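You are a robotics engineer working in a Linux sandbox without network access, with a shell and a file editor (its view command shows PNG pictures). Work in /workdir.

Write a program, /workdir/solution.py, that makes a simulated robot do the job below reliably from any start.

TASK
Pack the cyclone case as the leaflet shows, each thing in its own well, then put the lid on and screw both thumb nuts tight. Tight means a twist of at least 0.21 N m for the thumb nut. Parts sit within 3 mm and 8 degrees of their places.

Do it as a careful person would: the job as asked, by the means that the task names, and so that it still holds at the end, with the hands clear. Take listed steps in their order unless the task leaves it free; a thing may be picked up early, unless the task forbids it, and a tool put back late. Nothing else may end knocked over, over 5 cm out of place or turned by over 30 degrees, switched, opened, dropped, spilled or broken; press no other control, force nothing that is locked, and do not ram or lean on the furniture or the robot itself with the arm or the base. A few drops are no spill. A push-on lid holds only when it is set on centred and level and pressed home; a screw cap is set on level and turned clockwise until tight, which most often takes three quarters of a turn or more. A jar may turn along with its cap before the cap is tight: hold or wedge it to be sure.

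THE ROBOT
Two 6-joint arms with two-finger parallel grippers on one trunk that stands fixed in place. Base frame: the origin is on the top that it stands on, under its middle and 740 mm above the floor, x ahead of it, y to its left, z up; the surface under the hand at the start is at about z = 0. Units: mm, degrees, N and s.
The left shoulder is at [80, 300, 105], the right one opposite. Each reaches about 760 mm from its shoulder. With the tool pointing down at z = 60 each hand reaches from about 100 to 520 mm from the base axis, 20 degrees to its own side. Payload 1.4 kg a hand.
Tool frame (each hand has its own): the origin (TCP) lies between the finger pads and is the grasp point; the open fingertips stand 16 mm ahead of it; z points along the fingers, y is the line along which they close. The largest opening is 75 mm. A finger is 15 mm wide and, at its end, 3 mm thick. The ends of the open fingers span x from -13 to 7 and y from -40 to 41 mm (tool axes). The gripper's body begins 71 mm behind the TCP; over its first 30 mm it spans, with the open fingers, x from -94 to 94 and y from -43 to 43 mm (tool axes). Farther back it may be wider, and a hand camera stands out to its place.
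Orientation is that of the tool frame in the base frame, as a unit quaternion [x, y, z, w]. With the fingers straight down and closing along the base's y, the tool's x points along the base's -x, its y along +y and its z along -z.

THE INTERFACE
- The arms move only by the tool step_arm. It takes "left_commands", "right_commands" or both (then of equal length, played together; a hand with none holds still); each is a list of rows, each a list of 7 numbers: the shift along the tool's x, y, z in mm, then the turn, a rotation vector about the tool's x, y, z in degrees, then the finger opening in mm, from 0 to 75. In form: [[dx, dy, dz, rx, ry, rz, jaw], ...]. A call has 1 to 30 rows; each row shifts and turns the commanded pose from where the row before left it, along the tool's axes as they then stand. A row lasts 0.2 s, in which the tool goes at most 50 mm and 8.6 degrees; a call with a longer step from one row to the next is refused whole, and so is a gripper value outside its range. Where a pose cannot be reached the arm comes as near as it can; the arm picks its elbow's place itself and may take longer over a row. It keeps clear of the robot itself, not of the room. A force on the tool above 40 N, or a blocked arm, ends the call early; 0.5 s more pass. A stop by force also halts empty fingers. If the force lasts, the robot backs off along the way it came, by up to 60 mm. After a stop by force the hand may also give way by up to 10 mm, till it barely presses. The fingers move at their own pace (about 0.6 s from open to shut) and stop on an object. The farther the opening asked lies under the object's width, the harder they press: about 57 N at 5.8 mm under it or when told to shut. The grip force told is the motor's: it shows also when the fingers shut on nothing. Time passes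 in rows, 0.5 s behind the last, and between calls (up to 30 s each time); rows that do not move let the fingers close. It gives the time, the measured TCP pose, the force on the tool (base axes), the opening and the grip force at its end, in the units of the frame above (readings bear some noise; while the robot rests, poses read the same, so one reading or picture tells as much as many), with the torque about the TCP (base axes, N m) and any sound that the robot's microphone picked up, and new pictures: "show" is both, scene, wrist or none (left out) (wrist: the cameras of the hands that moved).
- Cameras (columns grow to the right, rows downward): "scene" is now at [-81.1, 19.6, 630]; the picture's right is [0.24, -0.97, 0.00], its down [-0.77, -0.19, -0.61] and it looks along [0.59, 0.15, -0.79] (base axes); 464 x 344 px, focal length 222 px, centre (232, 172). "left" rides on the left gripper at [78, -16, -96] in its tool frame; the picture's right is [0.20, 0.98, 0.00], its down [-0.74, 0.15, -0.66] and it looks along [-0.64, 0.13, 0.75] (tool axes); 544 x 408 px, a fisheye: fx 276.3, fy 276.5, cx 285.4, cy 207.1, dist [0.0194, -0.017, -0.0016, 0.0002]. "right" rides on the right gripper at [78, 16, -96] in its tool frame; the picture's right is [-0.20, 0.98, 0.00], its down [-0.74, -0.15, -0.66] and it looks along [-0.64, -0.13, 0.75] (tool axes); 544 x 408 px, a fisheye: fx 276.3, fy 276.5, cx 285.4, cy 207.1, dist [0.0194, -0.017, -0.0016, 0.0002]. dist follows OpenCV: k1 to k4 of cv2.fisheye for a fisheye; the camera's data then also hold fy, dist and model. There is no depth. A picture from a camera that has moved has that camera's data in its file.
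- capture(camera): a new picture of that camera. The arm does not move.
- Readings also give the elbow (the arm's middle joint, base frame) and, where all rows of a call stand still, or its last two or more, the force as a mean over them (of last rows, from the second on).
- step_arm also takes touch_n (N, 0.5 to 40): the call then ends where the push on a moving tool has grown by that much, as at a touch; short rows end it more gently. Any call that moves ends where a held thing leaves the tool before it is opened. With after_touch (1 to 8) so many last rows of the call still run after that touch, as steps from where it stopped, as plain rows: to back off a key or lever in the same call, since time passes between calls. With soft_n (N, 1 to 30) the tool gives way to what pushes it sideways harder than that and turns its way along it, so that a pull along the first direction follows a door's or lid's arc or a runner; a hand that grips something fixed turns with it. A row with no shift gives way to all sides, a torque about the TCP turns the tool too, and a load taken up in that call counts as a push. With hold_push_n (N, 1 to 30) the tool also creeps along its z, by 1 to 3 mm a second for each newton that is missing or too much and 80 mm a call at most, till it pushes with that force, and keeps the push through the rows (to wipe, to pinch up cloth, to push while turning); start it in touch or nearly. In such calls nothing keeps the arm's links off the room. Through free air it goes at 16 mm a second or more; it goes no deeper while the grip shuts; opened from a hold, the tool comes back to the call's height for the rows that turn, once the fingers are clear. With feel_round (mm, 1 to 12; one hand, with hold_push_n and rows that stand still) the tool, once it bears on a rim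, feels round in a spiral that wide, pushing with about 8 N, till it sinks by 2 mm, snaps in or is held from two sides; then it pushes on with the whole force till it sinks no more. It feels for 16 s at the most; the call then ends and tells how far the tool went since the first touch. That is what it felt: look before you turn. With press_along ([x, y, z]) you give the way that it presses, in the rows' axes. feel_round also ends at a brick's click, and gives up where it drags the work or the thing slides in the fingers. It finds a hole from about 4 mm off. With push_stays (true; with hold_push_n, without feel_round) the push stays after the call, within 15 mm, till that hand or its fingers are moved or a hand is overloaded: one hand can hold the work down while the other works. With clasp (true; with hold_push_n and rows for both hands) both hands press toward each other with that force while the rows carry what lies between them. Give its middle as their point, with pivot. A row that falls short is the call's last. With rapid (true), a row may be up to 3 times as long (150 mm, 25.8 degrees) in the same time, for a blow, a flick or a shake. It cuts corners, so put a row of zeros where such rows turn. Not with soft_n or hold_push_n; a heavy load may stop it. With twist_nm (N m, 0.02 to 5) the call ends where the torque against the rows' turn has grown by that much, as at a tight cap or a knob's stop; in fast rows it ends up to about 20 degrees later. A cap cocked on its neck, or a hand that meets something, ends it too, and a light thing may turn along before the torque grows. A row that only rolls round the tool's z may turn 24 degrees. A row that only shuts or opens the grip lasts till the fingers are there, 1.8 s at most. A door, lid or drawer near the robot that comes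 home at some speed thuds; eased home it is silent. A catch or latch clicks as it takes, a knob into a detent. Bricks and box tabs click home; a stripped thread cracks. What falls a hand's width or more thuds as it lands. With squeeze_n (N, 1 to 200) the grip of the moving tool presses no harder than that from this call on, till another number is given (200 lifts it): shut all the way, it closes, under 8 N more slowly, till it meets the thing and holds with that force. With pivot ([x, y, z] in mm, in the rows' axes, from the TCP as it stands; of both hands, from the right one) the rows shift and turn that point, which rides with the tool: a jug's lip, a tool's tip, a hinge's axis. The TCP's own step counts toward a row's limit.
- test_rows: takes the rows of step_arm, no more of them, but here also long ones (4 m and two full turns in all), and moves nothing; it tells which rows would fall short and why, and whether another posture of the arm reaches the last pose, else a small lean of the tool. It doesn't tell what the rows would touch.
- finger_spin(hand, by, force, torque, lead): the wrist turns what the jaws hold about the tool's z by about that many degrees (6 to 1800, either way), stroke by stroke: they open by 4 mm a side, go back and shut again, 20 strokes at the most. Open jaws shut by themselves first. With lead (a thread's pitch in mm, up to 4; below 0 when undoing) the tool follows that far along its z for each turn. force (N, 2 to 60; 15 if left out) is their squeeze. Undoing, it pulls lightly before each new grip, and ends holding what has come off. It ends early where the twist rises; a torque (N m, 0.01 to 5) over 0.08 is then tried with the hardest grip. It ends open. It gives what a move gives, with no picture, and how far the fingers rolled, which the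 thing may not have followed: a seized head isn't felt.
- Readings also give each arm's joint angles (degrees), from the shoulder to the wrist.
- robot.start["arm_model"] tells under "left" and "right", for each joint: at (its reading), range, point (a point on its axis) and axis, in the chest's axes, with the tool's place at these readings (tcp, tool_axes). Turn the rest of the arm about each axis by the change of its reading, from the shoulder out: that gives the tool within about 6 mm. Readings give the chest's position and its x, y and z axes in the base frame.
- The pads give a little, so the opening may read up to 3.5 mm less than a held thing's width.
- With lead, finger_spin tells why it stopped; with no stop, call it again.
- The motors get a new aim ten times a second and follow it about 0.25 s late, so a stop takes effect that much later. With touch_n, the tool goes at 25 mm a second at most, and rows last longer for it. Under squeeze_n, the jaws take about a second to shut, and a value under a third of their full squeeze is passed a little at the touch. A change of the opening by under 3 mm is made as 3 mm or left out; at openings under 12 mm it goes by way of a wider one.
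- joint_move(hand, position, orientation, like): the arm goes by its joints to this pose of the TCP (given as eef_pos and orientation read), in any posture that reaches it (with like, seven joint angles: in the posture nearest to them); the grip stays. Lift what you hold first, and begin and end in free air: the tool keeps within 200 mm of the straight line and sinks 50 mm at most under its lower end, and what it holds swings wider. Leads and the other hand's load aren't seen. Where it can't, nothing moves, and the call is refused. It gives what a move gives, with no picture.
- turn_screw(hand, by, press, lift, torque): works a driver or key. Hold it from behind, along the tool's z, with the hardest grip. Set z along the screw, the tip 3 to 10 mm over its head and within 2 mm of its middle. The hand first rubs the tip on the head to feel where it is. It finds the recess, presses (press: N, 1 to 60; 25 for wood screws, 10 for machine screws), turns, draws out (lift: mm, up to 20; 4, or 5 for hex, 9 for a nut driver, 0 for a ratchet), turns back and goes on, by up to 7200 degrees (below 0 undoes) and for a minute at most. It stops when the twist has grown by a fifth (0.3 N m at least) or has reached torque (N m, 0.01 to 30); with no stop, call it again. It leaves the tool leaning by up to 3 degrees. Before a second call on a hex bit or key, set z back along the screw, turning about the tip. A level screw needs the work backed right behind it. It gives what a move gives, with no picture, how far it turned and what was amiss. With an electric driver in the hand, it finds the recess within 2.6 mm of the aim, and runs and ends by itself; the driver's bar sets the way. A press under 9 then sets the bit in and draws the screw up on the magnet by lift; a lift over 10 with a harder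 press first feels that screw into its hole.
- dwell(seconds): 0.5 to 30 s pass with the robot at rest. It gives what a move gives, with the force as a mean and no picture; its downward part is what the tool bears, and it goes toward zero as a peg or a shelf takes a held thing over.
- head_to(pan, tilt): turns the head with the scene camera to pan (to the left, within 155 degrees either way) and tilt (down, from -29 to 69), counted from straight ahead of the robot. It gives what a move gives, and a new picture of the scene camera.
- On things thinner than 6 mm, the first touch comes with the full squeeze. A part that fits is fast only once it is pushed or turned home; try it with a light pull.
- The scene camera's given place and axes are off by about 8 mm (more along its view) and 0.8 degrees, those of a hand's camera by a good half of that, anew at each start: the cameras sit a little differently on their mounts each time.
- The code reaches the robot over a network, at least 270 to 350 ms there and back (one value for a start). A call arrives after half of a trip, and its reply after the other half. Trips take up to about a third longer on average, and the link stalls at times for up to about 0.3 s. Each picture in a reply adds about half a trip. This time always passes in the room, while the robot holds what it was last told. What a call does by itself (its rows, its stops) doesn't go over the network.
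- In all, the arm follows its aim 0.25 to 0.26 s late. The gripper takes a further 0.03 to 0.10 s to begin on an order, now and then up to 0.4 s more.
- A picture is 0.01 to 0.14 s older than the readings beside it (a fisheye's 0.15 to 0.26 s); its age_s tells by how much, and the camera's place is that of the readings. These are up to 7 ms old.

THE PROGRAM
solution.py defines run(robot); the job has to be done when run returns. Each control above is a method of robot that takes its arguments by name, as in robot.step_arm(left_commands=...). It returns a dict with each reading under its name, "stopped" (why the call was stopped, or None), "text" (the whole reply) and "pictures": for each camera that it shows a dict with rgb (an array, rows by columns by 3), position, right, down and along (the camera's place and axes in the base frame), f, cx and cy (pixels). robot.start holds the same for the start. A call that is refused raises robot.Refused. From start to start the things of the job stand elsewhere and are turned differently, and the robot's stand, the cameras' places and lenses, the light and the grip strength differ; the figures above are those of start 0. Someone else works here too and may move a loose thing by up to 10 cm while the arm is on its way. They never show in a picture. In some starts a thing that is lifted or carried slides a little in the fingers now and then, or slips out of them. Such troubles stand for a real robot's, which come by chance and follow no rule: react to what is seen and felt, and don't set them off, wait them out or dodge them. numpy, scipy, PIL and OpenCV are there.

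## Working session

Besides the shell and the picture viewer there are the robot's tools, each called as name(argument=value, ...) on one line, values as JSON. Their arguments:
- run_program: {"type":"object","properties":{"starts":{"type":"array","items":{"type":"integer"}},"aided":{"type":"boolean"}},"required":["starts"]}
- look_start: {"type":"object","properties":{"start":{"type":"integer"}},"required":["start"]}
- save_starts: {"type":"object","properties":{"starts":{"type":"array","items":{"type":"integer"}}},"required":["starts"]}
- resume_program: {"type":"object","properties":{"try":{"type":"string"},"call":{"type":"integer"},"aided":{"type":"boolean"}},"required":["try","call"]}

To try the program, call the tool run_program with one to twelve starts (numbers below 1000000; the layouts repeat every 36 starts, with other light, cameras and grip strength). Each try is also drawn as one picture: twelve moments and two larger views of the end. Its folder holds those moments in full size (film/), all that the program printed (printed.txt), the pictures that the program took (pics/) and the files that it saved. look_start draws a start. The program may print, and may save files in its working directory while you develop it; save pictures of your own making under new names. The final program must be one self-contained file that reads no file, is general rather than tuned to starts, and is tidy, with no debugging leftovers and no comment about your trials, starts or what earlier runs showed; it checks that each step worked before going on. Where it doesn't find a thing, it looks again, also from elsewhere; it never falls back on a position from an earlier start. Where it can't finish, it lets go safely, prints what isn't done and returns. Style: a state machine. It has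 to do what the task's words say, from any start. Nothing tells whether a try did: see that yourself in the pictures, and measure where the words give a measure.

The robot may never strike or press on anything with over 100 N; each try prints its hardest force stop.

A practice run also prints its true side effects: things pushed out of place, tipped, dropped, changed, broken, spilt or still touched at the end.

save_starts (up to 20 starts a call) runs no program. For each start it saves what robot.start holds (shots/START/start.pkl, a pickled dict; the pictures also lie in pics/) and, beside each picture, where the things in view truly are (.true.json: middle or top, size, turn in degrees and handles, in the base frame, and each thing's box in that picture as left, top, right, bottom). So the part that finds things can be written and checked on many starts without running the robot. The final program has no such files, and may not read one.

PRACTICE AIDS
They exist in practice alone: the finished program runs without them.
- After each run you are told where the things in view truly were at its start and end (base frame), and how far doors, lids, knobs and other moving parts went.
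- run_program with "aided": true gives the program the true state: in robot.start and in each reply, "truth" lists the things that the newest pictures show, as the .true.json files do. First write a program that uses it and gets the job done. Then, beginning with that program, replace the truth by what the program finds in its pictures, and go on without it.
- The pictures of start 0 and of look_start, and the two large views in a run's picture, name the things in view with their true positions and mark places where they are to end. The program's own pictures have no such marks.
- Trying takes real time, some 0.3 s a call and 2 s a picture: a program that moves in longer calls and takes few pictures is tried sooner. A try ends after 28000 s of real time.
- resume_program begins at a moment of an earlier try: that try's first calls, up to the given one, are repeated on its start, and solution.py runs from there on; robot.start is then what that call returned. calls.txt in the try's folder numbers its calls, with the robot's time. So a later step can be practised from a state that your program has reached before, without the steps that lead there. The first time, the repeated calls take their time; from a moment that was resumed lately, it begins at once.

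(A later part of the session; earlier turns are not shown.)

```bash
cd /workdir && ls && wc -l src/*.py && cat build.sh
```

```text
ba0.pkl
ba0.py
ba1.py
build.sh
cal0.py
cal1.py
col.py
colours.pkl
crops.py
crops0.py
droop.pkl
droop.py
droop2.py
dv.py
ex1.py
ex_lib.py
fake.py
fitp.py
kin0.py
lag.py
lag2.py
layouts.py
lib.py
noise.py
old
params.pkl
pics
replay.py
runs
shots
solution.py
spy.py
src
start0
t.py
tdet.py
tplan.py
track.pkl
train.py
tscene.py
v
vis0.py
x1.py
x2.py
x3.py
x4.py
  156 src/a_geom.py
   28 src/b_colours.py
  125 src/b_model.py
  126 src/b_zkit.py
  608 src/c_vision.py
  229 src/d_move.py
  114 src/d_plan.py
 1386 total
#!/bin/bash
# ./build.sh [extra files...]  -> lib.py always; solution.py = lib + extras when extras are given or "final"
cd /workdir
cat src/[a-e]_*.py > lib.py
if [ "$1" = final ]; then cp lib.py solution.py; elif [ -n "$1" ]; then cat lib.py "$@" > solution.py; fi
```

```bash
cd /workdir && cat src/a_geom.py src/b_model.py src/b_zkit.py
```

```text
"""Pack the cyclone case as its leaflet shows, put the lid on and tighten both thumb nuts.

Every thing is modelled by a few painted convex solids.  Each picture is compared with
these models, and one Kalman filter keeps the places of the things together with the
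errors of the arms and cameras.  A state machine then picks, carries and fits one thing
after the other, and checks each step by sight and by feel.
Units: mm, degrees, N and s.
"""
import re
from collections import namedtuple

import cv2
import numpy as np
from scipy.optimize import lsq_linear
from scipy.spatial import ConvexHull
from scipy.spatial.transform import Rotation

# ---------------------------------------------------------------- frames

X, Y, Z = np.eye(3)
EYE = np.eye(4)
HANDS = ("left", "right")


def turn(axis, angle):
    """Frame(s) turned about a coordinate axis (0, 1 or 2)."""
    a = np.radians(angle)
    i, j = (axis + 1) % 3, (axis + 2) % 3
    T = np.zeros(np.shape(a) + (4, 4))
    T[..., axis, axis] = T[..., 3, 3] = 1
    T[..., i, i] = T[..., j, j] = np.cos(a)
    T[..., j, i] = np.sin(a)
    T[..., i, j] = -np.sin(a)
    return T


def shift(x=0.0, y=0.0, z=0.0):
    """Frame(s) shifted by x, y, z."""
    T = np.zeros(np.broadcast(x, y, z).shape + (4, 4)) + np.eye(4)
    T[..., 0, 3], T[..., 1, 3], T[..., 2, 3] = x, y, z
    return T


def inv(T):
    out = np.zeros_like(T)
    out[..., :3, :3] = np.swapaxes(T[..., :3, :3], -1, -2)
    out[..., :3, 3] = -np.einsum("...ji,...j->...i", T[..., :3, :3], T[..., :3, 3])
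    out[..., 3, 3] = 1
    return out


def apply(T, points):
    """Points (n x 3) carried by the frame(s) T."""
    return points @ np.swapaxes(T[..., :3, :3], -1, -2) + T[..., None, :3, 3]


def twist(v):
    """Frame(s) from a rotation vector and a shift."""
    v = np.asarray(v, float)
    T = shift(v[..., 3], v[..., 4], v[..., 5])
    T[..., :3, :3] = Rotation.from_rotvec(v[..., :3], degrees=True).as_matrix()
    return T


def untwist(T):
    return np.concatenate([Rotation.from_matrix(T[..., :3, :3]).as_rotvec(degrees=True), T[..., :3, 3]], -1)


def norm(v):
    return np.linalg.norm(v, axis=-1)


def unit(v):
    return v / (norm(v)[..., None] + 1e-12)


def wrap(angle, period=360.0):
    return (angle + period / 2) % period - period / 2


def heading(v):
    return np.degrees(np.arctan2(v[..., 1], v[..., 0]))


def between(a, b):
    return np.degrees(np.arccos(np.clip(np.sum(unit(a) * unit(b), -1), -1, 1)))


def place(T):
    return T[..., :3, 3]


# ---------------------------------------------------------------- arm kinematics
# Joints: yaw, shoulder, elbow, wrist pitch, wrist yaw, roll; all zero with the forearm level.

BASE = {"left": np.array([60.0, 300.0, 105.0]), "right": np.array([60.0, -300.0, 105.0])}
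SHOULDER, UPPER, FORE, WRIST = 20.0, 264.0, (245.0, 60.0), 74.0
TOOL = turn(1, 90) @ shift(44.0, 0, 166.35)
LOW = np.array([-145.0, -60.0, -70.0, -88.0, -88.0, -118.0])
HIGH = np.array([145.0, 118.0, 85.0, 88.0, 88.0, 118.0])
DOWN = turn(1, 180)


def joints_of(reply, hand):
    q, s = reply[hand + "_joint angles"], 1 if hand == "right" else -1
    return np.array([s * q[0], q[1], q[3] - 90, q[4], s * (90 - q[5]), s * q[6]])


def tool_of(reply, hand):
    T = shift(*reply[hand + "_eef_pos"])
    T[:3, :3] = Rotation.from_quat(reply[hand + "_orientation"]).as_matrix()
    return T


def links(hand, q):
    """Frames of upper arm, forearm, wrist and tool."""
    upper = shift(*BASE[hand]) @ turn(2, q[..., 0]) @ shift(SHOULDER) @ turn(1, q[..., 1])
    fore = upper @ shift(z=UPPER) @ turn(1, q[..., 2])
    wrist = fore @ shift(FORE[0], 0, FORE[1]) @ turn(1, q[..., 3])
    return upper, fore, wrist, wrist @ shift(WRIST) @ turn(2, q[..., 4]) @ turn(0, q[..., 5]) @ TOOL


def forward(hand, q):
    return links(hand, q)[3]


def inverse(hand, T):
    """Joint angles for the tool pose(s) T, elbow up; NaN where the arm is too short."""
    flange = shift(*-BASE[hand]) @ T @ inv(TOOL)
    yaw = heading(place(flange))
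    flange = turn(2, -yaw) @ flange
    side = np.degrees(np.arcsin(np.clip(flange[..., 1, 0], -1, 1)))
    pitch = np.degrees(np.arctan2(-flange[..., 2, 0], flange[..., 0, 0]))
    rest = turn(2, -side) @ turn(1, -pitch) @ flange
    roll = np.degrees(np.arctan2(rest[..., 2, 1], rest[..., 1, 1]))
    out = flange[..., 0, 3] - WRIST * np.cos(np.radians(pitch)) - SHOULDER
    up = flange[..., 2, 3] + WRIST * np.sin(np.radians(pitch))
    fore = np.hypot(*FORE)
    cos = (out ** 2 + up ** 2 - UPPER ** 2 - fore ** 2) / (2 * UPPER * fore)
    bend = np.arccos(np.where(abs(cos) <= 1, cos, np.nan))
    shoulder = np.degrees(np.arctan2(out, up) - np.arctan2(fore * np.sin(bend), UPPER + fore * np.cos(bend)))
    elbow = np.degrees(bend - np.arctan2(*FORE))
    return np.stack([yaw, shoulder, elbow, pitch - shoulder - elbow, side, roll], -1)


def slopes(hand, q, tip=EYE):
    """The pose of a frame that rides on the tool, and its twist for a degree of each joint."""
    poses = forward(hand, q + np.vstack([np.zeros(6), np.eye(6) * 0.01])) @ tip
    return poses[0], untwist(inv(poses[0]) @ poses[1:]).T / 0.01


def slack(q):
    """Degrees left to the nearest joint limit."""
    return np.nan_to_num(np.minimum(q - LOW, HIGH - q), nan=-99.0).min(-1)


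# ---------------------------------------------------------------- shapes

PAINT = {name: i for i, name in enumerate(COLOURS)}
TABLE, UNKNOWN = PAINT["table"], len(PAINT)


class Solid:
    """The convex hull of some points; paints maps a face's direction to another paint."""

    def __init__(self, points, paint, paints=(), bulky=True):
        self.points, self.bulky = np.asarray(points, float), bulky
        hull = ConvexHull(self.points)
        planes, face = np.unique(hull.equations.round(4) + 0.0, axis=0, return_inverse=True)
        self.normal, self.offset = planes[:, :3], planes[:, 3]
        self.paint = np.full(len(planes), PAINT.get(paint, UNKNOWN))
        for direction, other in paints:
            self.paint[self.normal @ direction > 0.95] = PAINT[other]
        edges = np.array([[*np.delete(corners, k), face[i], face[j]]
                          for i, corners in enumerate(hull.simplices)
                          for k, j in enumerate(hull.neighbors[i]) if face[i] < face[j]])
        self.ends, self.sides = self.points[edges[:, :2]], edges[:, 2:]
        self.sharp = between(*self.normal[self.sides.T]) > 40
        self.triangles, self.face = self.points[hull.simplices], face
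        self.middle = (self.points.min(0) + self.points.max(0)) / 2
        self.radius = norm(self.points - self.middle).max()

    def hit(self, origin, rays):
        """Distance along each ray (inf for a miss) and the face that it meets."""
        slope = rays @ self.normal.T
        slope[slope == 0] = 1e-9
        t = -(self.normal @ origin + self.offset) / slope
        enter = np.where(slope < 0, t, -np.inf)
        face, near = enter.argmax(1), enter.max(1)
        return np.where((near > 0) & (near <= np.where(slope > 0, t, np.inf).min(1)), near, np.inf), face

    def distance(self, points):
        """A lower bound of the points' distance from the solid; below zero inside."""
        return (points @ self.normal.T + self.offset).max(-1)


def block(x, y, z, paint, paints=(), bulky=True):
    return Solid([(a, b, c) for a in x for b in y for c in z], paint, paints, bulky)


def lathe(profile, paint, at=np.eye(4), top=None, sides=24, bulky=True):
    """A solid turned about z from (height, radius) pairs."""
    a = (np.arange(sides) + 0.5) * 2 * np.pi / sides
    grow = 2 / (1 + np.cos(np.pi / sides))
    points = np.array([(grow * r * np.cos(t), grow * r * np.sin(t), z) for z, r in profile for t in a])
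    return Solid(apply(at, points), paint, [(at[:3, 2], top)] if top else [], bulky)


def rounded(half_x, half_y, height, radius, bevel, paint):
    """A standing block whose edges along y are rounded, and the others bevelled."""
    a = np.radians(np.arange(0, 91, 22.5))
    return Solid([(sx * (half_x - radius + (radius - cut) * np.cos(t)), sy * (half_y - bevel + cut),
                   height / 2 + sz * (height / 2 - radius + (radius - cut) * np.sin(t)))
                  for sx in (-1, 1) for sy in (-1, 1) for sz in (-1, 1) for cut in (0, bevel) for t in a], paint)


def pm(half, middle=0.0):
    return middle - half, middle + half


def rays_near(middle, radius, origin, rays):
    """Indices of the rays that pass through a sphere."""
    to = middle - origin
    gap = to @ to - radius ** 2
    return np.flatnonzero(rays @ to > np.sqrt(gap)) if gap > 0 else np.arange(len(rays))


class Shape:
    """Solids in one frame, with samples of their painted surface."""

    def __init__(self, *solids):
        self.solids = solids
        corners = np.vstack([s.points for s in solids])
        self.low, self.high = corners.min(0), corners.max(0)
        self.middle = (self.low + self.high) / 2
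        self.radius = norm(corners - self.middle).max()
        self.box = np.stack(np.meshgrid(*zip(self.low, self.high)), -1).reshape(-1, 3)
        self.skins = {}

    def skin(self, count):
        """About so many surface samples: points, normals, paints and the area of each."""
        if count not in self.skins:
            triangles = np.vstack([s.triangles for s in self.solids])
            normal = np.vstack([s.normal[s.face] for s in self.solids])
            paint = np.concatenate([s.paint[s.face] for s in self.solids])
            area = norm(np.cross(triangles[:, 1] - triangles[:, 0], triangles[:, 2] - triangles[:, 0])) / 2
            i = np.arange(count) + 0.5
            k = np.searchsorted(np.cumsum(area), i * area.sum() / count)
            u, v = np.sqrt(i * 0.7548777 % 1), i * 0.5698403 % 1
            points = np.einsum("nk,nkj->nj", np.c_[1 - u, u * v, u * (1 - v)], triangles[k])
            bare = np.min([s.distance(points + 0.03 * normal[k]) for s in self.solids], 0) > 0
            self.skins[count] = points[bare], normal[k][bare], paint[k][bare], area.sum() / count
        return self.skins[count]

    def hit(self, origin, rays):
        depth, paint = np.full(len(rays), np.inf), np.full(len(rays), UNKNOWN)
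        for solid in self.solids:
            i = rays_near(solid.middle, solid.radius, origin, rays)
            if len(i):
                t, face = solid.hit(origin, rays[i])
                nearer = t < depth[i]
                depth[i[nearer]], paint[i[nearer]] = t[nearer], solid.paint[face[nearer]]
        return depth, paint

    def distance(self, points):
        return np.min([s.distance(points) for s in self.solids if s.bulky], 0)

    def outline(self, eye, spacing):
        """Points and directions on the edges that may show from the eye, spaced by an angle."""
        ends = []
        for s in self.solids:
            front = (s.normal @ eye + s.offset > 0)[s.sides]
            shown = (front[:, 0] != front[:, 1]) | (s.sharp & front[:, 0])
            ends.append(s.ends[shown & (s.paint[s.sides[:, 0]] != UNKNOWN)])
        a, b = np.vstack(ends).transpose(1, 0, 2)
        run = np.r_[0, np.cumsum(np.radians(between(a - eye, b - eye)))]
        at = np.arange(spacing / 2, run[-1], spacing)
        k = np.searchsorted(run, at) - 1
        return a[k] + (b - a)[k] * ((at - run[k]) / np.diff(run)[k])[:, None], unit(b - a)[k]


# ---------------------------------------------------------------- the kit
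# A thing's frame lies under its middle, x along its length, its front toward -y.

FLOOR, TRAY, FOAM, LID, STUD_X, STUD_TOP = 12.0, 32.0, 40.0, 55.0, 122.0, 102.0
PLAY_IN_WELL = 0.72
TORCH_AXIS = shift(z=14.5) @ turn(1, 90)
SHAPES = {
    "battery": Shape(lathe([(0, 15.6), (0.9, 16.5), (40.8, 16.5)], "navy"),
                     lathe([(40.8, 16.5), (58, 16.5)], "yellow"),
                     lathe([(58, 16.5), (58.8, 16.3)], "steel")),
    "tube": Shape(lathe([(0, 11), (1, 12), (21.6, 12)], "teal"),
                  lathe([(21.6, 12), (52.7, 12)], "white"),
                  lathe([(52.7, 12), (66, 12)], "teal")),
    "flask": Shape(lathe([(0, 13.1), (0.9, 14), (14.5, 14)], "black"),
                   lathe([(14.5, 14), (36.2, 14)], "white"),
                   lathe([(36.2, 14), (42.5, 14), (50.8, 8.4)], "brown"),
                   lathe([(50.8, 8.4), (65, 8.4)], "white")),
    "candle": Shape(lathe([(0, 13.8), (1.2, 15), (56.5, 15)], "wax")),
    "bandage": Shape(lathe([(0, 16.2), (1.8, 18), (16, 18)], "pink"),
                     lathe([(16, 18), (38, 18)], "white"),
                     lathe([(38, 18), (52.4, 18)], "pink")),
    "radio": Shape(rounded(47.7, 13.5, 62, 3.6, 1.7, "green"),
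                   block(pm(37.8), pm(1.1, 5.7), (62, 64), "steel", bulky=False),
                   block((6, 43), (-13.55, -13.5), (37.2, 54.5), "wax", bulky=False)),
    "torch": Shape(lathe([(-50, 14.5), (-36.3, 14.5)], "black", TORCH_AXIS),
                   lathe([(-36.3, 12.5), (17.8, 12.5)], "yellow", TORCH_AXIS),
                   lathe([(17.8, 12.5), (25.9, 14.5), (49.8, 14.5)], "black", TORCH_AXIS, top="steel")),
    "tin": Shape(rounded(51, 12, 60, 12.5, 0.3, "gold"),
                 block(pm(43), pm(12.05), pm(23, 30), "red", bulky=False)),
    "matchbox": Shape(block(pm(18.5), pm(8), (0, 53.8), "blue", [(X, "brown"), (-X, "brown")])),
    "nut": Shape(lathe([(0, 15.6), (19.5, 15.6)], "black")),
    "lid": Shape(block(pm(140), pm(100), (0, LID), "orange"),
                 block(pm(44.5), pm(6.5), (75.5, 84.6), "black"),
                 *[block(pm(6.5, x), pm(6.5), (LID, 75.5), "black") for x in pm(38)],
                 block(pm(85), (-73.7, -39.3), (LID, LID + 0.05), "white", bulky=False),
                 *[lathe([(LID, 5.3), (LID + 0.05, 5.3)], "black", shift(x), sides=12, bulky=False) for x in pm(STUD_X)]),
    "leaflet": Shape(Solid(apply(shift(y=-97) @ turn(0, -30), block(pm(212), (0, 2), (2, 305), None).points), "print")),
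}

# The leaflet's steps: kind, place in the case, and the height of its foot where it starts to fit.
Seat = namedtuple("Seat", "kind x y z mouth")
STEPS = [[Seat("battery", x, 71, FLOOR, FOAM) for x in (-112, -68, -24, 20)],
         [Seat("flask", 107, 71, FLOOR, FOAM), Seat("tube", 63, 71, FLOOR, FOAM)],
         [Seat("torch", 56, 21, 27, FOAM), Seat("radio", -58, 21, FLOOR, FOAM)],
         [Seat("tin", x, -25, FLOOR, FOAM) for x in pm(56)],
         [Seat("candle", x, -71, FLOOR, FOAM) for x in (-107, -60, -13)],
         [Seat("bandage", 102, -71, FLOOR, FOAM), Seat("matchbox", 43, -71, FLOOR, FOAM)],
         [Seat("lid", 0, 0, TRAY, STUD_TOP - LID + 3)],
         [Seat("nut", x, 0, TRAY + LID, STUD_TOP) for x in pm(STUD_X)]]
SEATS = [seat for step in STEPS for seat in step]
WELLS = [seat for seat in SEATS if seat.mouth == FOAM]

# period: the turn after which a thing looks the same (0 if round); telltale: the paint to look for;
# squeeze: the grip force; holds: x, z and width of the places to grip.
Kind = namedtuple("Kind", "count period telltale squeeze holds")
KINDS = {
    "case": Kind(1, 360, "foam", 0, ()),
    "leaflet": Kind(1, 360, "print", 0, ()),
    "lid": Kind(1, 360, "orange", 55, [(0, 75, 13)]),
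    "battery": Kind(4, 0, "navy", 40, [(0, 49, 33)]),
    "flask": Kind(1, 0, "brown", 35, [(0, 59, 17)]),
    "tube": Kind(1, 0, "teal", 30, [(0, 53, 24)]),
    "torch": Kind(1, 360, "yellow", 40, [(0, 19, 25), (-15, 19, 25)]),
    "radio": Kind(1, 360, "green", 45, [(0, 49, 28), (-20, 49, 28), (20, 49, 28)]),
    "tin": Kind(2, 180, "gold", 45, [(0, 49, 24), (-20, 49, 24), (20, 49, 24)]),
    "candle": Kind(3, 0, "wax", 30, [(0, 47, 30)]),
    "bandage": Kind(1, 0, "pink", 20, [(0, 45, 36)]),
    "matchbox": Kind(1, 180, "blue", 20, [(0, 45, 16)]),
    "nut": Kind(2, 0, "black", 30, [(0, 13, 31)]),
}


def well(seat):
    """The dark opening of a seat's well in the foam."""
    half = {"radio": (48, 14), "torch": (50, 15)}.get(seat.kind, SHAPES[seat.kind].high[:2]) + np.full(2, PLAY_IN_WELL)
    if KINDS[seat.kind].period:
        return block(pm(half[0], seat.x), pm(half[1], seat.y), (FOAM, FOAM + 0.05), "well", bulky=False)
    return lathe([(FOAM, half[0]), (FOAM + 0.05, half[0])], "well", shift(seat.x, seat.y), bulky=False)


SHAPES["case"] = Shape(
    Solid([(x, y, z) for z, cut in ((0, 4.6), (4.6, 0), (TRAY, 0)) for x in pm(140 - cut) for y in pm(100 - cut)], "orange"),
    block(pm(135.3), pm(95.3), (TRAY, FOAM), "foam"),
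    *map(well, WELLS),
    *[lathe([(low, r), (high, r)], "steel", shift(x), sides=12)
      for x in pm(STUD_X) for low, high, r in ((FOAM, 83, 5.3), (83, STUD_TOP, 3.9))])
LEAFLET_BULK = Shape(Solid([(x, y, z) for x in pm(212) for y, z in ((-98, 0), (55, 267), (62, 267), (110, 0))], None))
LEAFLET_PLACE = shift(y=270)


def rests(kind):
    """The ways in which a thing can lie still with its middle over the origin; upright comes first."""
    shape = SHAPES[kind]
    turns = [EYE]
    if kind not in ("case", "leaflet", "lid", "torch"):
        turns += [turn(1, 90)] if KINDS[kind].period == 0 else [turn(0, 90), turn(0, -90), turn(1, 90), turn(1, -90)]
    poses = [T @ shift(z=-shape.middle[2]) for T in turns]
    return [shift(z=-apply(T, shape.box)[:, 2].min()) @ T for T in poses]


# ---------------------------------------------------------------- the robot's body

def finger(side):
    """A finger in the tool frame, shut; side is the sign of y on which it stands."""
    tip, kink, root = (np.array([(8.2, 0, z), (8.2, front, z), (x, 0, z_back), (x, back, z_back)]) * (1, side, 1)
                       for z, front, x, z_back, back in ((13.5, 2.8, -4.2, 14.2, 2.8), (-11.8, 7, -23.5, -11.8, 3.8),
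                                                         (-53.9, 24.5, -54.5, -53.9, 12)))
    return Shape(Solid([*tip, *kink], "finger"), Solid([*kink, *root], "finger"),
                 block((-85, 10), (-2 * side, 29 * side), (-75, -51.9), None))


FINGERS = [finger(side) for side in (-1, 1)]
MOUNT = {hand: np.array([[0.2028 * s, -0.7385, -0.6431, 78.2], [0.9792, 0.153 * s, 0.1332 * s, -15.8 * s],
                         [0, -0.6567, 0.7541, -96.1], [0, 0, 0, 1]]) for hand, s in zip(HANDS, (1, -1))}
GRIPPER = Shape(block((-98, 12), pm(56), (-105, -58), None), lathe([(-215, 42), (-100, 42)], None, shift(-44), sides=8))
STALK = {hand: Shape(Solid([*apply(MOUNT[hand], block(pm(17), pm(17), (-32, -1), None).points),
                            *block((-20, -10), pm(9), (-135, -110), None).points], None)) for hand in HANDS}
UPPER_ARM = Shape(block(pm(48), pm(50), (-45, UPPER + 48), None))
FOREARM = Shape(Solid([(x, y, z) for x, zs in ((-48, (-48, 85)), (60, (-10, 100)), (290, (15, 105)))
                       for y in pm(50) for z in zs], None))
WRIST_BLOCK = Shape(block((-42, 112), pm(48), (-40, 82), None))
FOOT = Shape(block(pm(42), pm(105), (0, 12), None), lathe([(0, 52), (130, 60)], None, sides=8))
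POLE_FOOT = Shape(lathe([(0, 55), (45, 55)], None, sides=12))
POLE = Shape(*POLE_FOOT.solids, lathe([(0, 28), (560, 28)], None, sides=8))
```

```bash
cd /workdir && cat src/c_vision.py | head -330
```

```text
# ---------------------------------------------------------------- pictures

STRIDE = 3
RANDOM = np.random.default_rng(0)


def climb(score, dims, rounds=6, count=100):
    """The best of a brood of vectors that starts as standard normal draws, and its score."""
    brood = np.vstack([np.zeros(dims), RANDOM.normal(size=(3 * count, dims))])
    for _ in range(rounds):
        scores = score(brood)
        elite = brood[np.argsort(-scores)[:count // 8]]
        a, b, c = elite[RANDOM.integers(len(elite), size=(3, count))]
        brood = np.vstack([elite, a + 0.6 * (b - c) + RANDOM.normal(0, 0.02, a.shape)])
    return brood[0], scores.max()


class Lens:
    """A camera's projection and the colour that the table has in it."""

    def __init__(self, picture):
        self.height, self.width = picture["rgb"].shape[:2]
        self.focal = np.array([picture["f"], picture.get("fy", picture["f"])])
        self.centre = np.array([picture["cx"], picture["cy"]])
        self.angles = np.linspace(0, 1.55, 800)
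        self.radii = np.tan(self.angles)
        if "dist" in picture:
            self.radii = self.angles * np.polyval([*picture["dist"][::-1], 1], self.angles ** 2)
        cells = np.stack(np.meshgrid(np.arange(1, self.width + 1, STRIDE), np.arange(1, self.height + 1, STRIDE)), -1)
        self.rows, self.columns = cells.shape[:2]
        self.cells = cells.reshape(-1, 2)
        self.grid = self.rays(self.cells)
        self.white = None

    def pixels(self, points):
        out = np.hypot(points[..., 0], points[..., 1]) + 1e-9
        scale = np.interp(np.arctan2(out, points[..., 2]), self.angles, self.radii) / out
        return points[..., :2] * scale[..., None] * self.focal + self.centre

    def rays(self, pixels):
        flat = (pixels - self.centre) / self.focal
        angle = np.interp(norm(flat), self.radii, self.angles)[..., None]
        return np.concatenate([unit(flat) * np.sin(angle), np.cos(angle)], -1)

    def inside(self, pixels, margin=0):
        u, v = pixels[..., 0], pixels[..., 1]
        return ((u >= margin) & (u <= self.width - 1 - margin) & (v >= margin) & (v <= self.height - 1 - margin)
                & ((u - self.centre[0]) ** 2 + (v - self.centre[1]) ** 2 < (292 - margin) ** 2))

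    def index(self, pixels):
        """Flat pixel and cell numbers."""
        u = np.clip(pixels[..., 0] + 0.5, 0, self.width - 1).astype(int)
        v = np.clip(pixels[..., 1] + 0.5, 0, self.height - 1).astype(int)
        return v * self.width + u, v // STRIDE * self.columns + u // STRIDE

    def balance(self, rgb):
        """Takes the table's colour from the commonest light, greenish shade of a picture."""
        rgb = rgb[::2, ::2].reshape(-1, 3) + 1.0
        tint = np.log(rgb[:, [0, 2]] / rgb[:, [1]])
        green = (tint[:, 0] < -0.02) & (tint[:, 0] > -0.6) & (abs(tint[:, 1] + 0.08) < 0.25) & (rgb[:, 1] > 60)
        if green.mean() > 0.05:
            near = norm(tint - np.median(tint[green], 0)) < 0.06
            self.white = np.median(rgb[green & near], 0) if (green & near).any() else self.white


class View:
    """One picture, with the log-likelihood of every paint at each of its pixels."""

    def __init__(self, lens, picture, mount):
        self.lens, self.mount = lens, mount
        self.rgb = cv2.GaussianBlur(np.float32(picture["rgb"]), (0, 0), 0.7)
        if lens.white is None:
            lens.balance(self.rgb)
        white = np.float32(TABLE_RGB if lens.white is None else lens.white)
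        colour = np.log(self.rgb.reshape(-1, 3) / white + np.float32(0.08)).T
        terms = np.vstack([colour, colour[[0, 1, 2, 0, 0, 1]] * colour[[0, 1, 2, 1, 2, 2]]])
        self.like = np.zeros((UNKNOWN + 1, colour.shape[1]), np.float32)
        for row, (mean, triangle, stray) in zip(self.like, COLOURS.values()):
            mean, root = np.array(mean), np.zeros((3, 3))
            root[np.tril_indices(3)] = triangle
            k = np.linalg.inv(root @ root.T)
            weights = np.float32([*(k @ mean), *(-np.diag(k) / 2), -k[0, 1], -k[0, 2], -k[1, 2]])
            level = (np.log(np.linalg.det(k)) - mean @ k @ mean) / 2 - 2
            np.maximum(weights @ terms + np.float32(level), np.float32(np.log(stray)), out=row)

    @property
    def camera(self):
        return self.mount.pose()

    def gain(self, paint, other, pixel):
        """How much better one paint explains the pixels than another."""
        return np.clip(self.like[paint, pixel] - self.like[other, pixel], -4, 4)

    def match(self, shape, poses, behind, density=1):
        """Summed gain and visible area (px) of a shape at some poses."""
        points, normals, paints, area = shape.skin(density * int(60 + min(shape.radius ** 2 / 15, 900)))
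        poses = inv(self.camera) @ poses
        points = apply(poses, points)
        far = norm(points)
        facing = -np.sum(points * (normals @ np.swapaxes(poses[..., :3, :3], -1, -2)), -1)
        pixels = self.lens.pixels(points)
        pixel, cell = self.lens.index(pixels)
        depth, paint = behind
        shown = (facing > 0) & self.lens.inside(pixels) & (far < depth[cell] + 3)
        weight = shown * facing / far ** 3 * area * self.lens.focal.prod()
        return np.sum(weight * self.gain(paints, paint[cell], pixel), -1), weight.sum(-1)

    def find_edges(self, pixels, normals, paints, reach):
        """Offsets along the normals to the steps between two paints; NaN where there is none."""
        steps = np.arange(-reach - 2, reach + 2.1, 0.5)
        lines = np.float32(pixels[:, None] + normals[:, None] * steps[:, None])
        aside = np.float32(normals[:, None, ::-1] * (1, -1))
        profile = sum(cv2.remap(self.rgb, lines + k * aside, None, cv2.INTER_LINEAR) for k in (-1, 0, 1)) / 3
        slope = norm(profile[:, 4:] - profile[:, :-4]) / 2
        side = np.clip(self.gain(paints[:, :1], paints[:, 1:], self.lens.index(lines)[0]), -2, 2)
        contrast = side[:, :-8] - side[:, 8:]
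        left, peak, right = slope[:, 1:-3], slope[:, 2:-2], slope[:, 3:-1]
        merit = np.log(peak + 1e-3) + 0.5 * contrast - (steps[4:-4] / reach) ** 2
        merit[(peak < left) | (peak <= right) | (peak < 2.5) | (contrast < 0.7)] = -np.inf
        best = np.arange(len(merit)), merit.argmax(1)
        fine = (right - left)[best] / np.maximum((2 * peak - left - right)[best], 1e-6) / 4
        return np.where(np.isfinite(merit[best]), steps[4:-4][best[1]] + fine, np.nan)

    def marks(self, parts, count, reach):
        """For the first so many parts: points on their visible edges, the normals, and where the picture has them."""
        lens, camera = self.lens, self.camera
        owner, local, points, ahead = [], [], [], []
        for k, (shape, pose) in enumerate(parts[:count]):
            T = inv(camera) @ pose
            p, along = shape.outline(place(inv(T)), np.clip(shape.radius / norm(place(T)) / 7, 3 / lens.focal[0], 6 / lens.focal[0]))
            owner, local = owner + [np.full(len(p), k)], local + [p]
            points, ahead = points + [apply(T, p)], ahead + [apply(T, p + 0.1 * along)]
        owner, local, points, ahead = (np.concatenate(a) for a in (owner, local, points, ahead))
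        pixels = lens.pixels(points)
        normals = unit(lens.pixels(ahead) - pixels)[:, ::-1] * (1, -1)
        i = np.flatnonzero(lens.inside(pixels, reach + 4))
        probes = pixels[i, None] + normals[i, None] * np.array([-2.5, -1, 0, 1, 2.5])[:, None]
        depth, paint = (a.reshape(-1, 5) for a in front(cast(parts, camera, lens.rays(probes).reshape(-1, 3))))
        clean = ((depth[:, 2] > norm(points[i]) - 0.5) & (paint[:, 1] != paint[:, 3])
                 & (paint[:, 0] == paint[:, 1]) & (paint[:, 3] == paint[:, 4]))
        i, paint = i[clean], paint[clean]
        offsets = self.find_edges(pixels[i], normals[i], paint[:, [1, 3]], reach) if len(i) else np.zeros(0)
        found = pixels[i] + normals[i] * offsets[:, None]
        return [(local[i][own], normals[i][own], found[own]) for k in range(count) for own in [owner[i] == k]]

    def tug(self, camera, pose, marks, reach):
        """Stiffness and force with which the marks draw a thing, and how many of them agree with it."""
        local, normals, found = (a[np.isfinite(marks[2][:, 0])] for a in marks)
        points = apply(pose, local)
        pixels = self.lens.pixels(apply(inv(camera), points + np.vstack([np.zeros(3), 0.01 * np.eye(3)])[:, None]))
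        miss = np.sum((found - pixels[0]) * normals, 1)
        slope = np.sum((pixels[1:] - pixels[0]) * normals, 2).T / 0.01
        wrench = np.hstack([np.cross(points, slope), slope])
        weight = 1 / (1 + (miss / (0.3 * reach)) ** 2) / (0.5 ** 2 * max(1, len(miss) / 40))
        return wrench.T * weight @ wrench, wrench.T @ (weight * miss), np.exp(-miss ** 2 / 2).sum()

    def rate(self, shape, pose, others, behind):
        camera = self.camera
        marks = self.marks([(shape, pose), *others], 1, 2)[0]
        return Fit(pose, *self.match(shape, pose, behind, 3), self.tug(camera, pose, marks, 2)[2], len(marks[0]))

    def search(self, shape, pivot, pose, sigma, behind):
        """The pose, loose about a pivot, at which a shape's paints explain most."""
        free, offset = np.flatnonzero(sigma > 0.5), inv(pivot) @ pose

        def poses(z):
            v = np.zeros(z.shape[:-1] + (6,))
            v[..., free] = z * sigma[free]
            return pivot @ twist(v) @ offset

        z, gain = climb(lambda z: self.match(shape, poses(z), behind)[0], len(free), 2 + len(free), 24 * len(free))
        return poses(z), gain

    def settle(self, shape, pivot, pose, sigma, others):
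        """The pose, loose about a pivot, at which a shape's edges fit best."""
        camera, offset, v = self.camera, inv(pivot) @ pose, np.zeros(6)
        spring = 1 / (sigma + 1e-3) ** 2
        for reach in (5, 3):
            marks = self.marks([(shape, pose), *others], 1, reach)[0]
            for _ in range(3):
                stiffness, force, _ = self.tug(camera, pose, marks, reach)
                screws = adjoint(pivot @ twist(v))
                v += np.linalg.solve(screws.T @ stiffness @ screws + np.diag(spring), screws.T @ force - spring * v)
                pose = pivot @ twist(v) @ offset
        return pose


class Fit(namedtuple("Fit", "pose gain area support marks")):
    """How a thing at a pose agrees with a picture: by colour over its area, and by edges at its marks."""

    @property
    def merit(self):
        return self.gain / 60 + self.support - 0.4 * self.marks

    @property
    def good(self):
        return self.gain > 1.2 * self.area and self.support > max(7, 0.55 * self.marks)


def cast(parts, camera, rays):
    """Depth and paint that each (shape, pose) shows along camera rays; the table comes last."""
    depth = np.full((len(parts) + 1, len(rays)), np.inf, np.float32)
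    paint = np.full(depth.shape, TABLE, np.uint8)
    for k, (shape, pose) in enumerate(parts):
        T = inv(pose) @ camera
        i = rays_near(apply(inv(T), shape.middle[None])[0], shape.radius, np.zeros(3), rays)
        if len(i):
            depth[k, i], paint[k, i] = shape.hit(place(T), rays[i] @ T[:3, :3].T)
    depth[-1] = (camera[2, 3] + 5) / np.maximum(-rays @ camera[2, :3], 1e-3)
    return depth, paint


def front(layers, without=None):
    """Depth and paint of the nearest layer."""
    depth, paint = layers if without is None else (np.delete(a, without, 0) for a in layers)
    nearest = depth.argmin(0), np.arange(depth.shape[1])
    return depth[nearest], paint[nearest]


# ---------------------------------------------------------------- the filter
# Six unknowns belong to each frame: a rotation vector and a shift, or an arm's joint errors.

JOINT_ERROR = np.full(6, 2.0)
SAG = np.array([0.4, 0.4, 0.4, 1.3, 1.3, 1.3])
MOUNT_ERROR = np.array([0.5, 0.5, 0.5, 3.5, 3.5, 3.5])
HEAD_ERROR = np.array([0.8, 0.8, 0.8, 6.0, 6.0, 10.0])
FLAT = np.array([0.05, 0.05, 8.0, 7.0, 7.0, 0.1])
ASKEW = np.array([10.0, 10.0, 8.0, 7.0, 7.0, 9.0])
SLID = np.array([0.4, 10.0, 0.4, 4.0, 0.2, 4.0])
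PAD = 6.0
FIXED = np.full(6, 0.01)
READING = np.array([0.06, 0.06, 0.06, 0.05, 0.05, 0.05])


def adjoint(T):
    """Maps a twist in the frame T to spin (radians) and shift at the origin of the base frame."""
    spin = np.radians(T[:3, :3])
    return np.block([[spin, np.zeros((3, 3))], [np.cross(place(T), spin.T).T, T[:3, :3]]])


class Filter:
    def __init__(self):
        self.x, self.cov = np.zeros(0), np.zeros((0, 0))

    def new_slot(self):
        self.x, self.cov = np.pad(self.x, (0, 6)), np.pad(self.cov, (0, 6))
        return slice(len(self.x) - 6, len(self.x))

    def fade(self, slot, keep, sigma):
        """Keeps a share of what is known about a slot and makes up the rest with noise."""
        self.x[slot] *= keep
        self.cov[slot] *= keep
        self.cov[:, slot] *= keep
        self.blur(slot, np.sqrt(1 - keep ** 2) * sigma)

    def blur(self, slot, sigma):
        self.cov[slot, slot] += np.diag(np.square(sigma))

    def measure(self, rows, misses, noise):
        """Takes in that rows @ (change of the unknowns) should come to the misses; noise is a covariance's root."""
        gain = np.linalg.solve(rows @ self.cov @ rows.T + noise @ noise.T, rows @ self.cov).T
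        self.x += gain @ misses
        self.cov -= gain @ rows @ self.cov


class Frame:
    """The pose parent @ anchor @ (twist of the unknowns) @ offset."""

    def __init__(self, state, parent, anchor, sigma):
        self.state, self.slot = state, state.new_slot()
        self.parent, self.anchor, self.offset = parent, anchor, EYE
        state.blur(self.slot, sigma)

    def pivot(self):
        return (self.parent.pose() if self.parent else EYE) @ self.anchor @ twist(self.state.x[self.slot])

    def pose(self):
        return self.pivot() @ self.offset

    def screws(self):
        """How the frame moves with each unknown of the filter."""
        screws = self.parent.screws() if self.parent else np.zeros((6, len(self.state.x)))
        screws[:, self.slot] = adjoint(self.pivot())
        return screws

    def put(self, parent, pivot, pose, sigma):
        """Starts anew at a pose, loose about the pivot's axes."""
        self.parent, self.offset = parent, inv(pivot) @ pose
        self.anchor = inv(parent.pose()) @ pivot if parent else pivot
        self.state.fade(self.slot, 0.0, sigma)

    def hand_over(self, parent, pivot):
        """Rides with another parent from now on, and keeps what is known of its pose."""
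        change = np.eye(len(self.state.x))
        change[self.slot] = np.linalg.solve(adjoint(pivot), self.screws() - (parent.screws() if parent else 0))
        cov = change @ self.state.cov @ change.T
        self.put(parent, pivot, self.pose(), FIXED)
        self.state.cov = cov


class Joints(Frame):
    """An arm's flange, from its joint readings and their errors."""

    def __init__(self, state, hand):
        super().__init__(state, None, EYE, JOINT_ERROR)
        self.hand, self.read = hand, np.zeros(6)

    def angles(self):
        return self.read + self.state.x[self.slot]

    def pose(self):
        return forward(self.hand, self.angles())

    def screws(self):
        screws = np.zeros((6, len(self.state.x)))
        pose, slope = slopes(self.hand, self.angles())
        screws[:, self.slot] = adjoint(pose) @ slope
        return screws


class Body(Frame):
    """A thing that has been seen; it is loose, held, packed, or lost from sight."""

    def __init__(self, state, kind):
        super().__init__(state, None, EYE, FLAT)
        self.kind, self.shape, self.round = kind, SHAPES[kind], KINDS[kind].period == 0
        self.status, self.slop, self.facing = "lost", FLAT, 0.0

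    def middle(self):
        return apply(self.pose(), self.shape.middle[None])[0]
```

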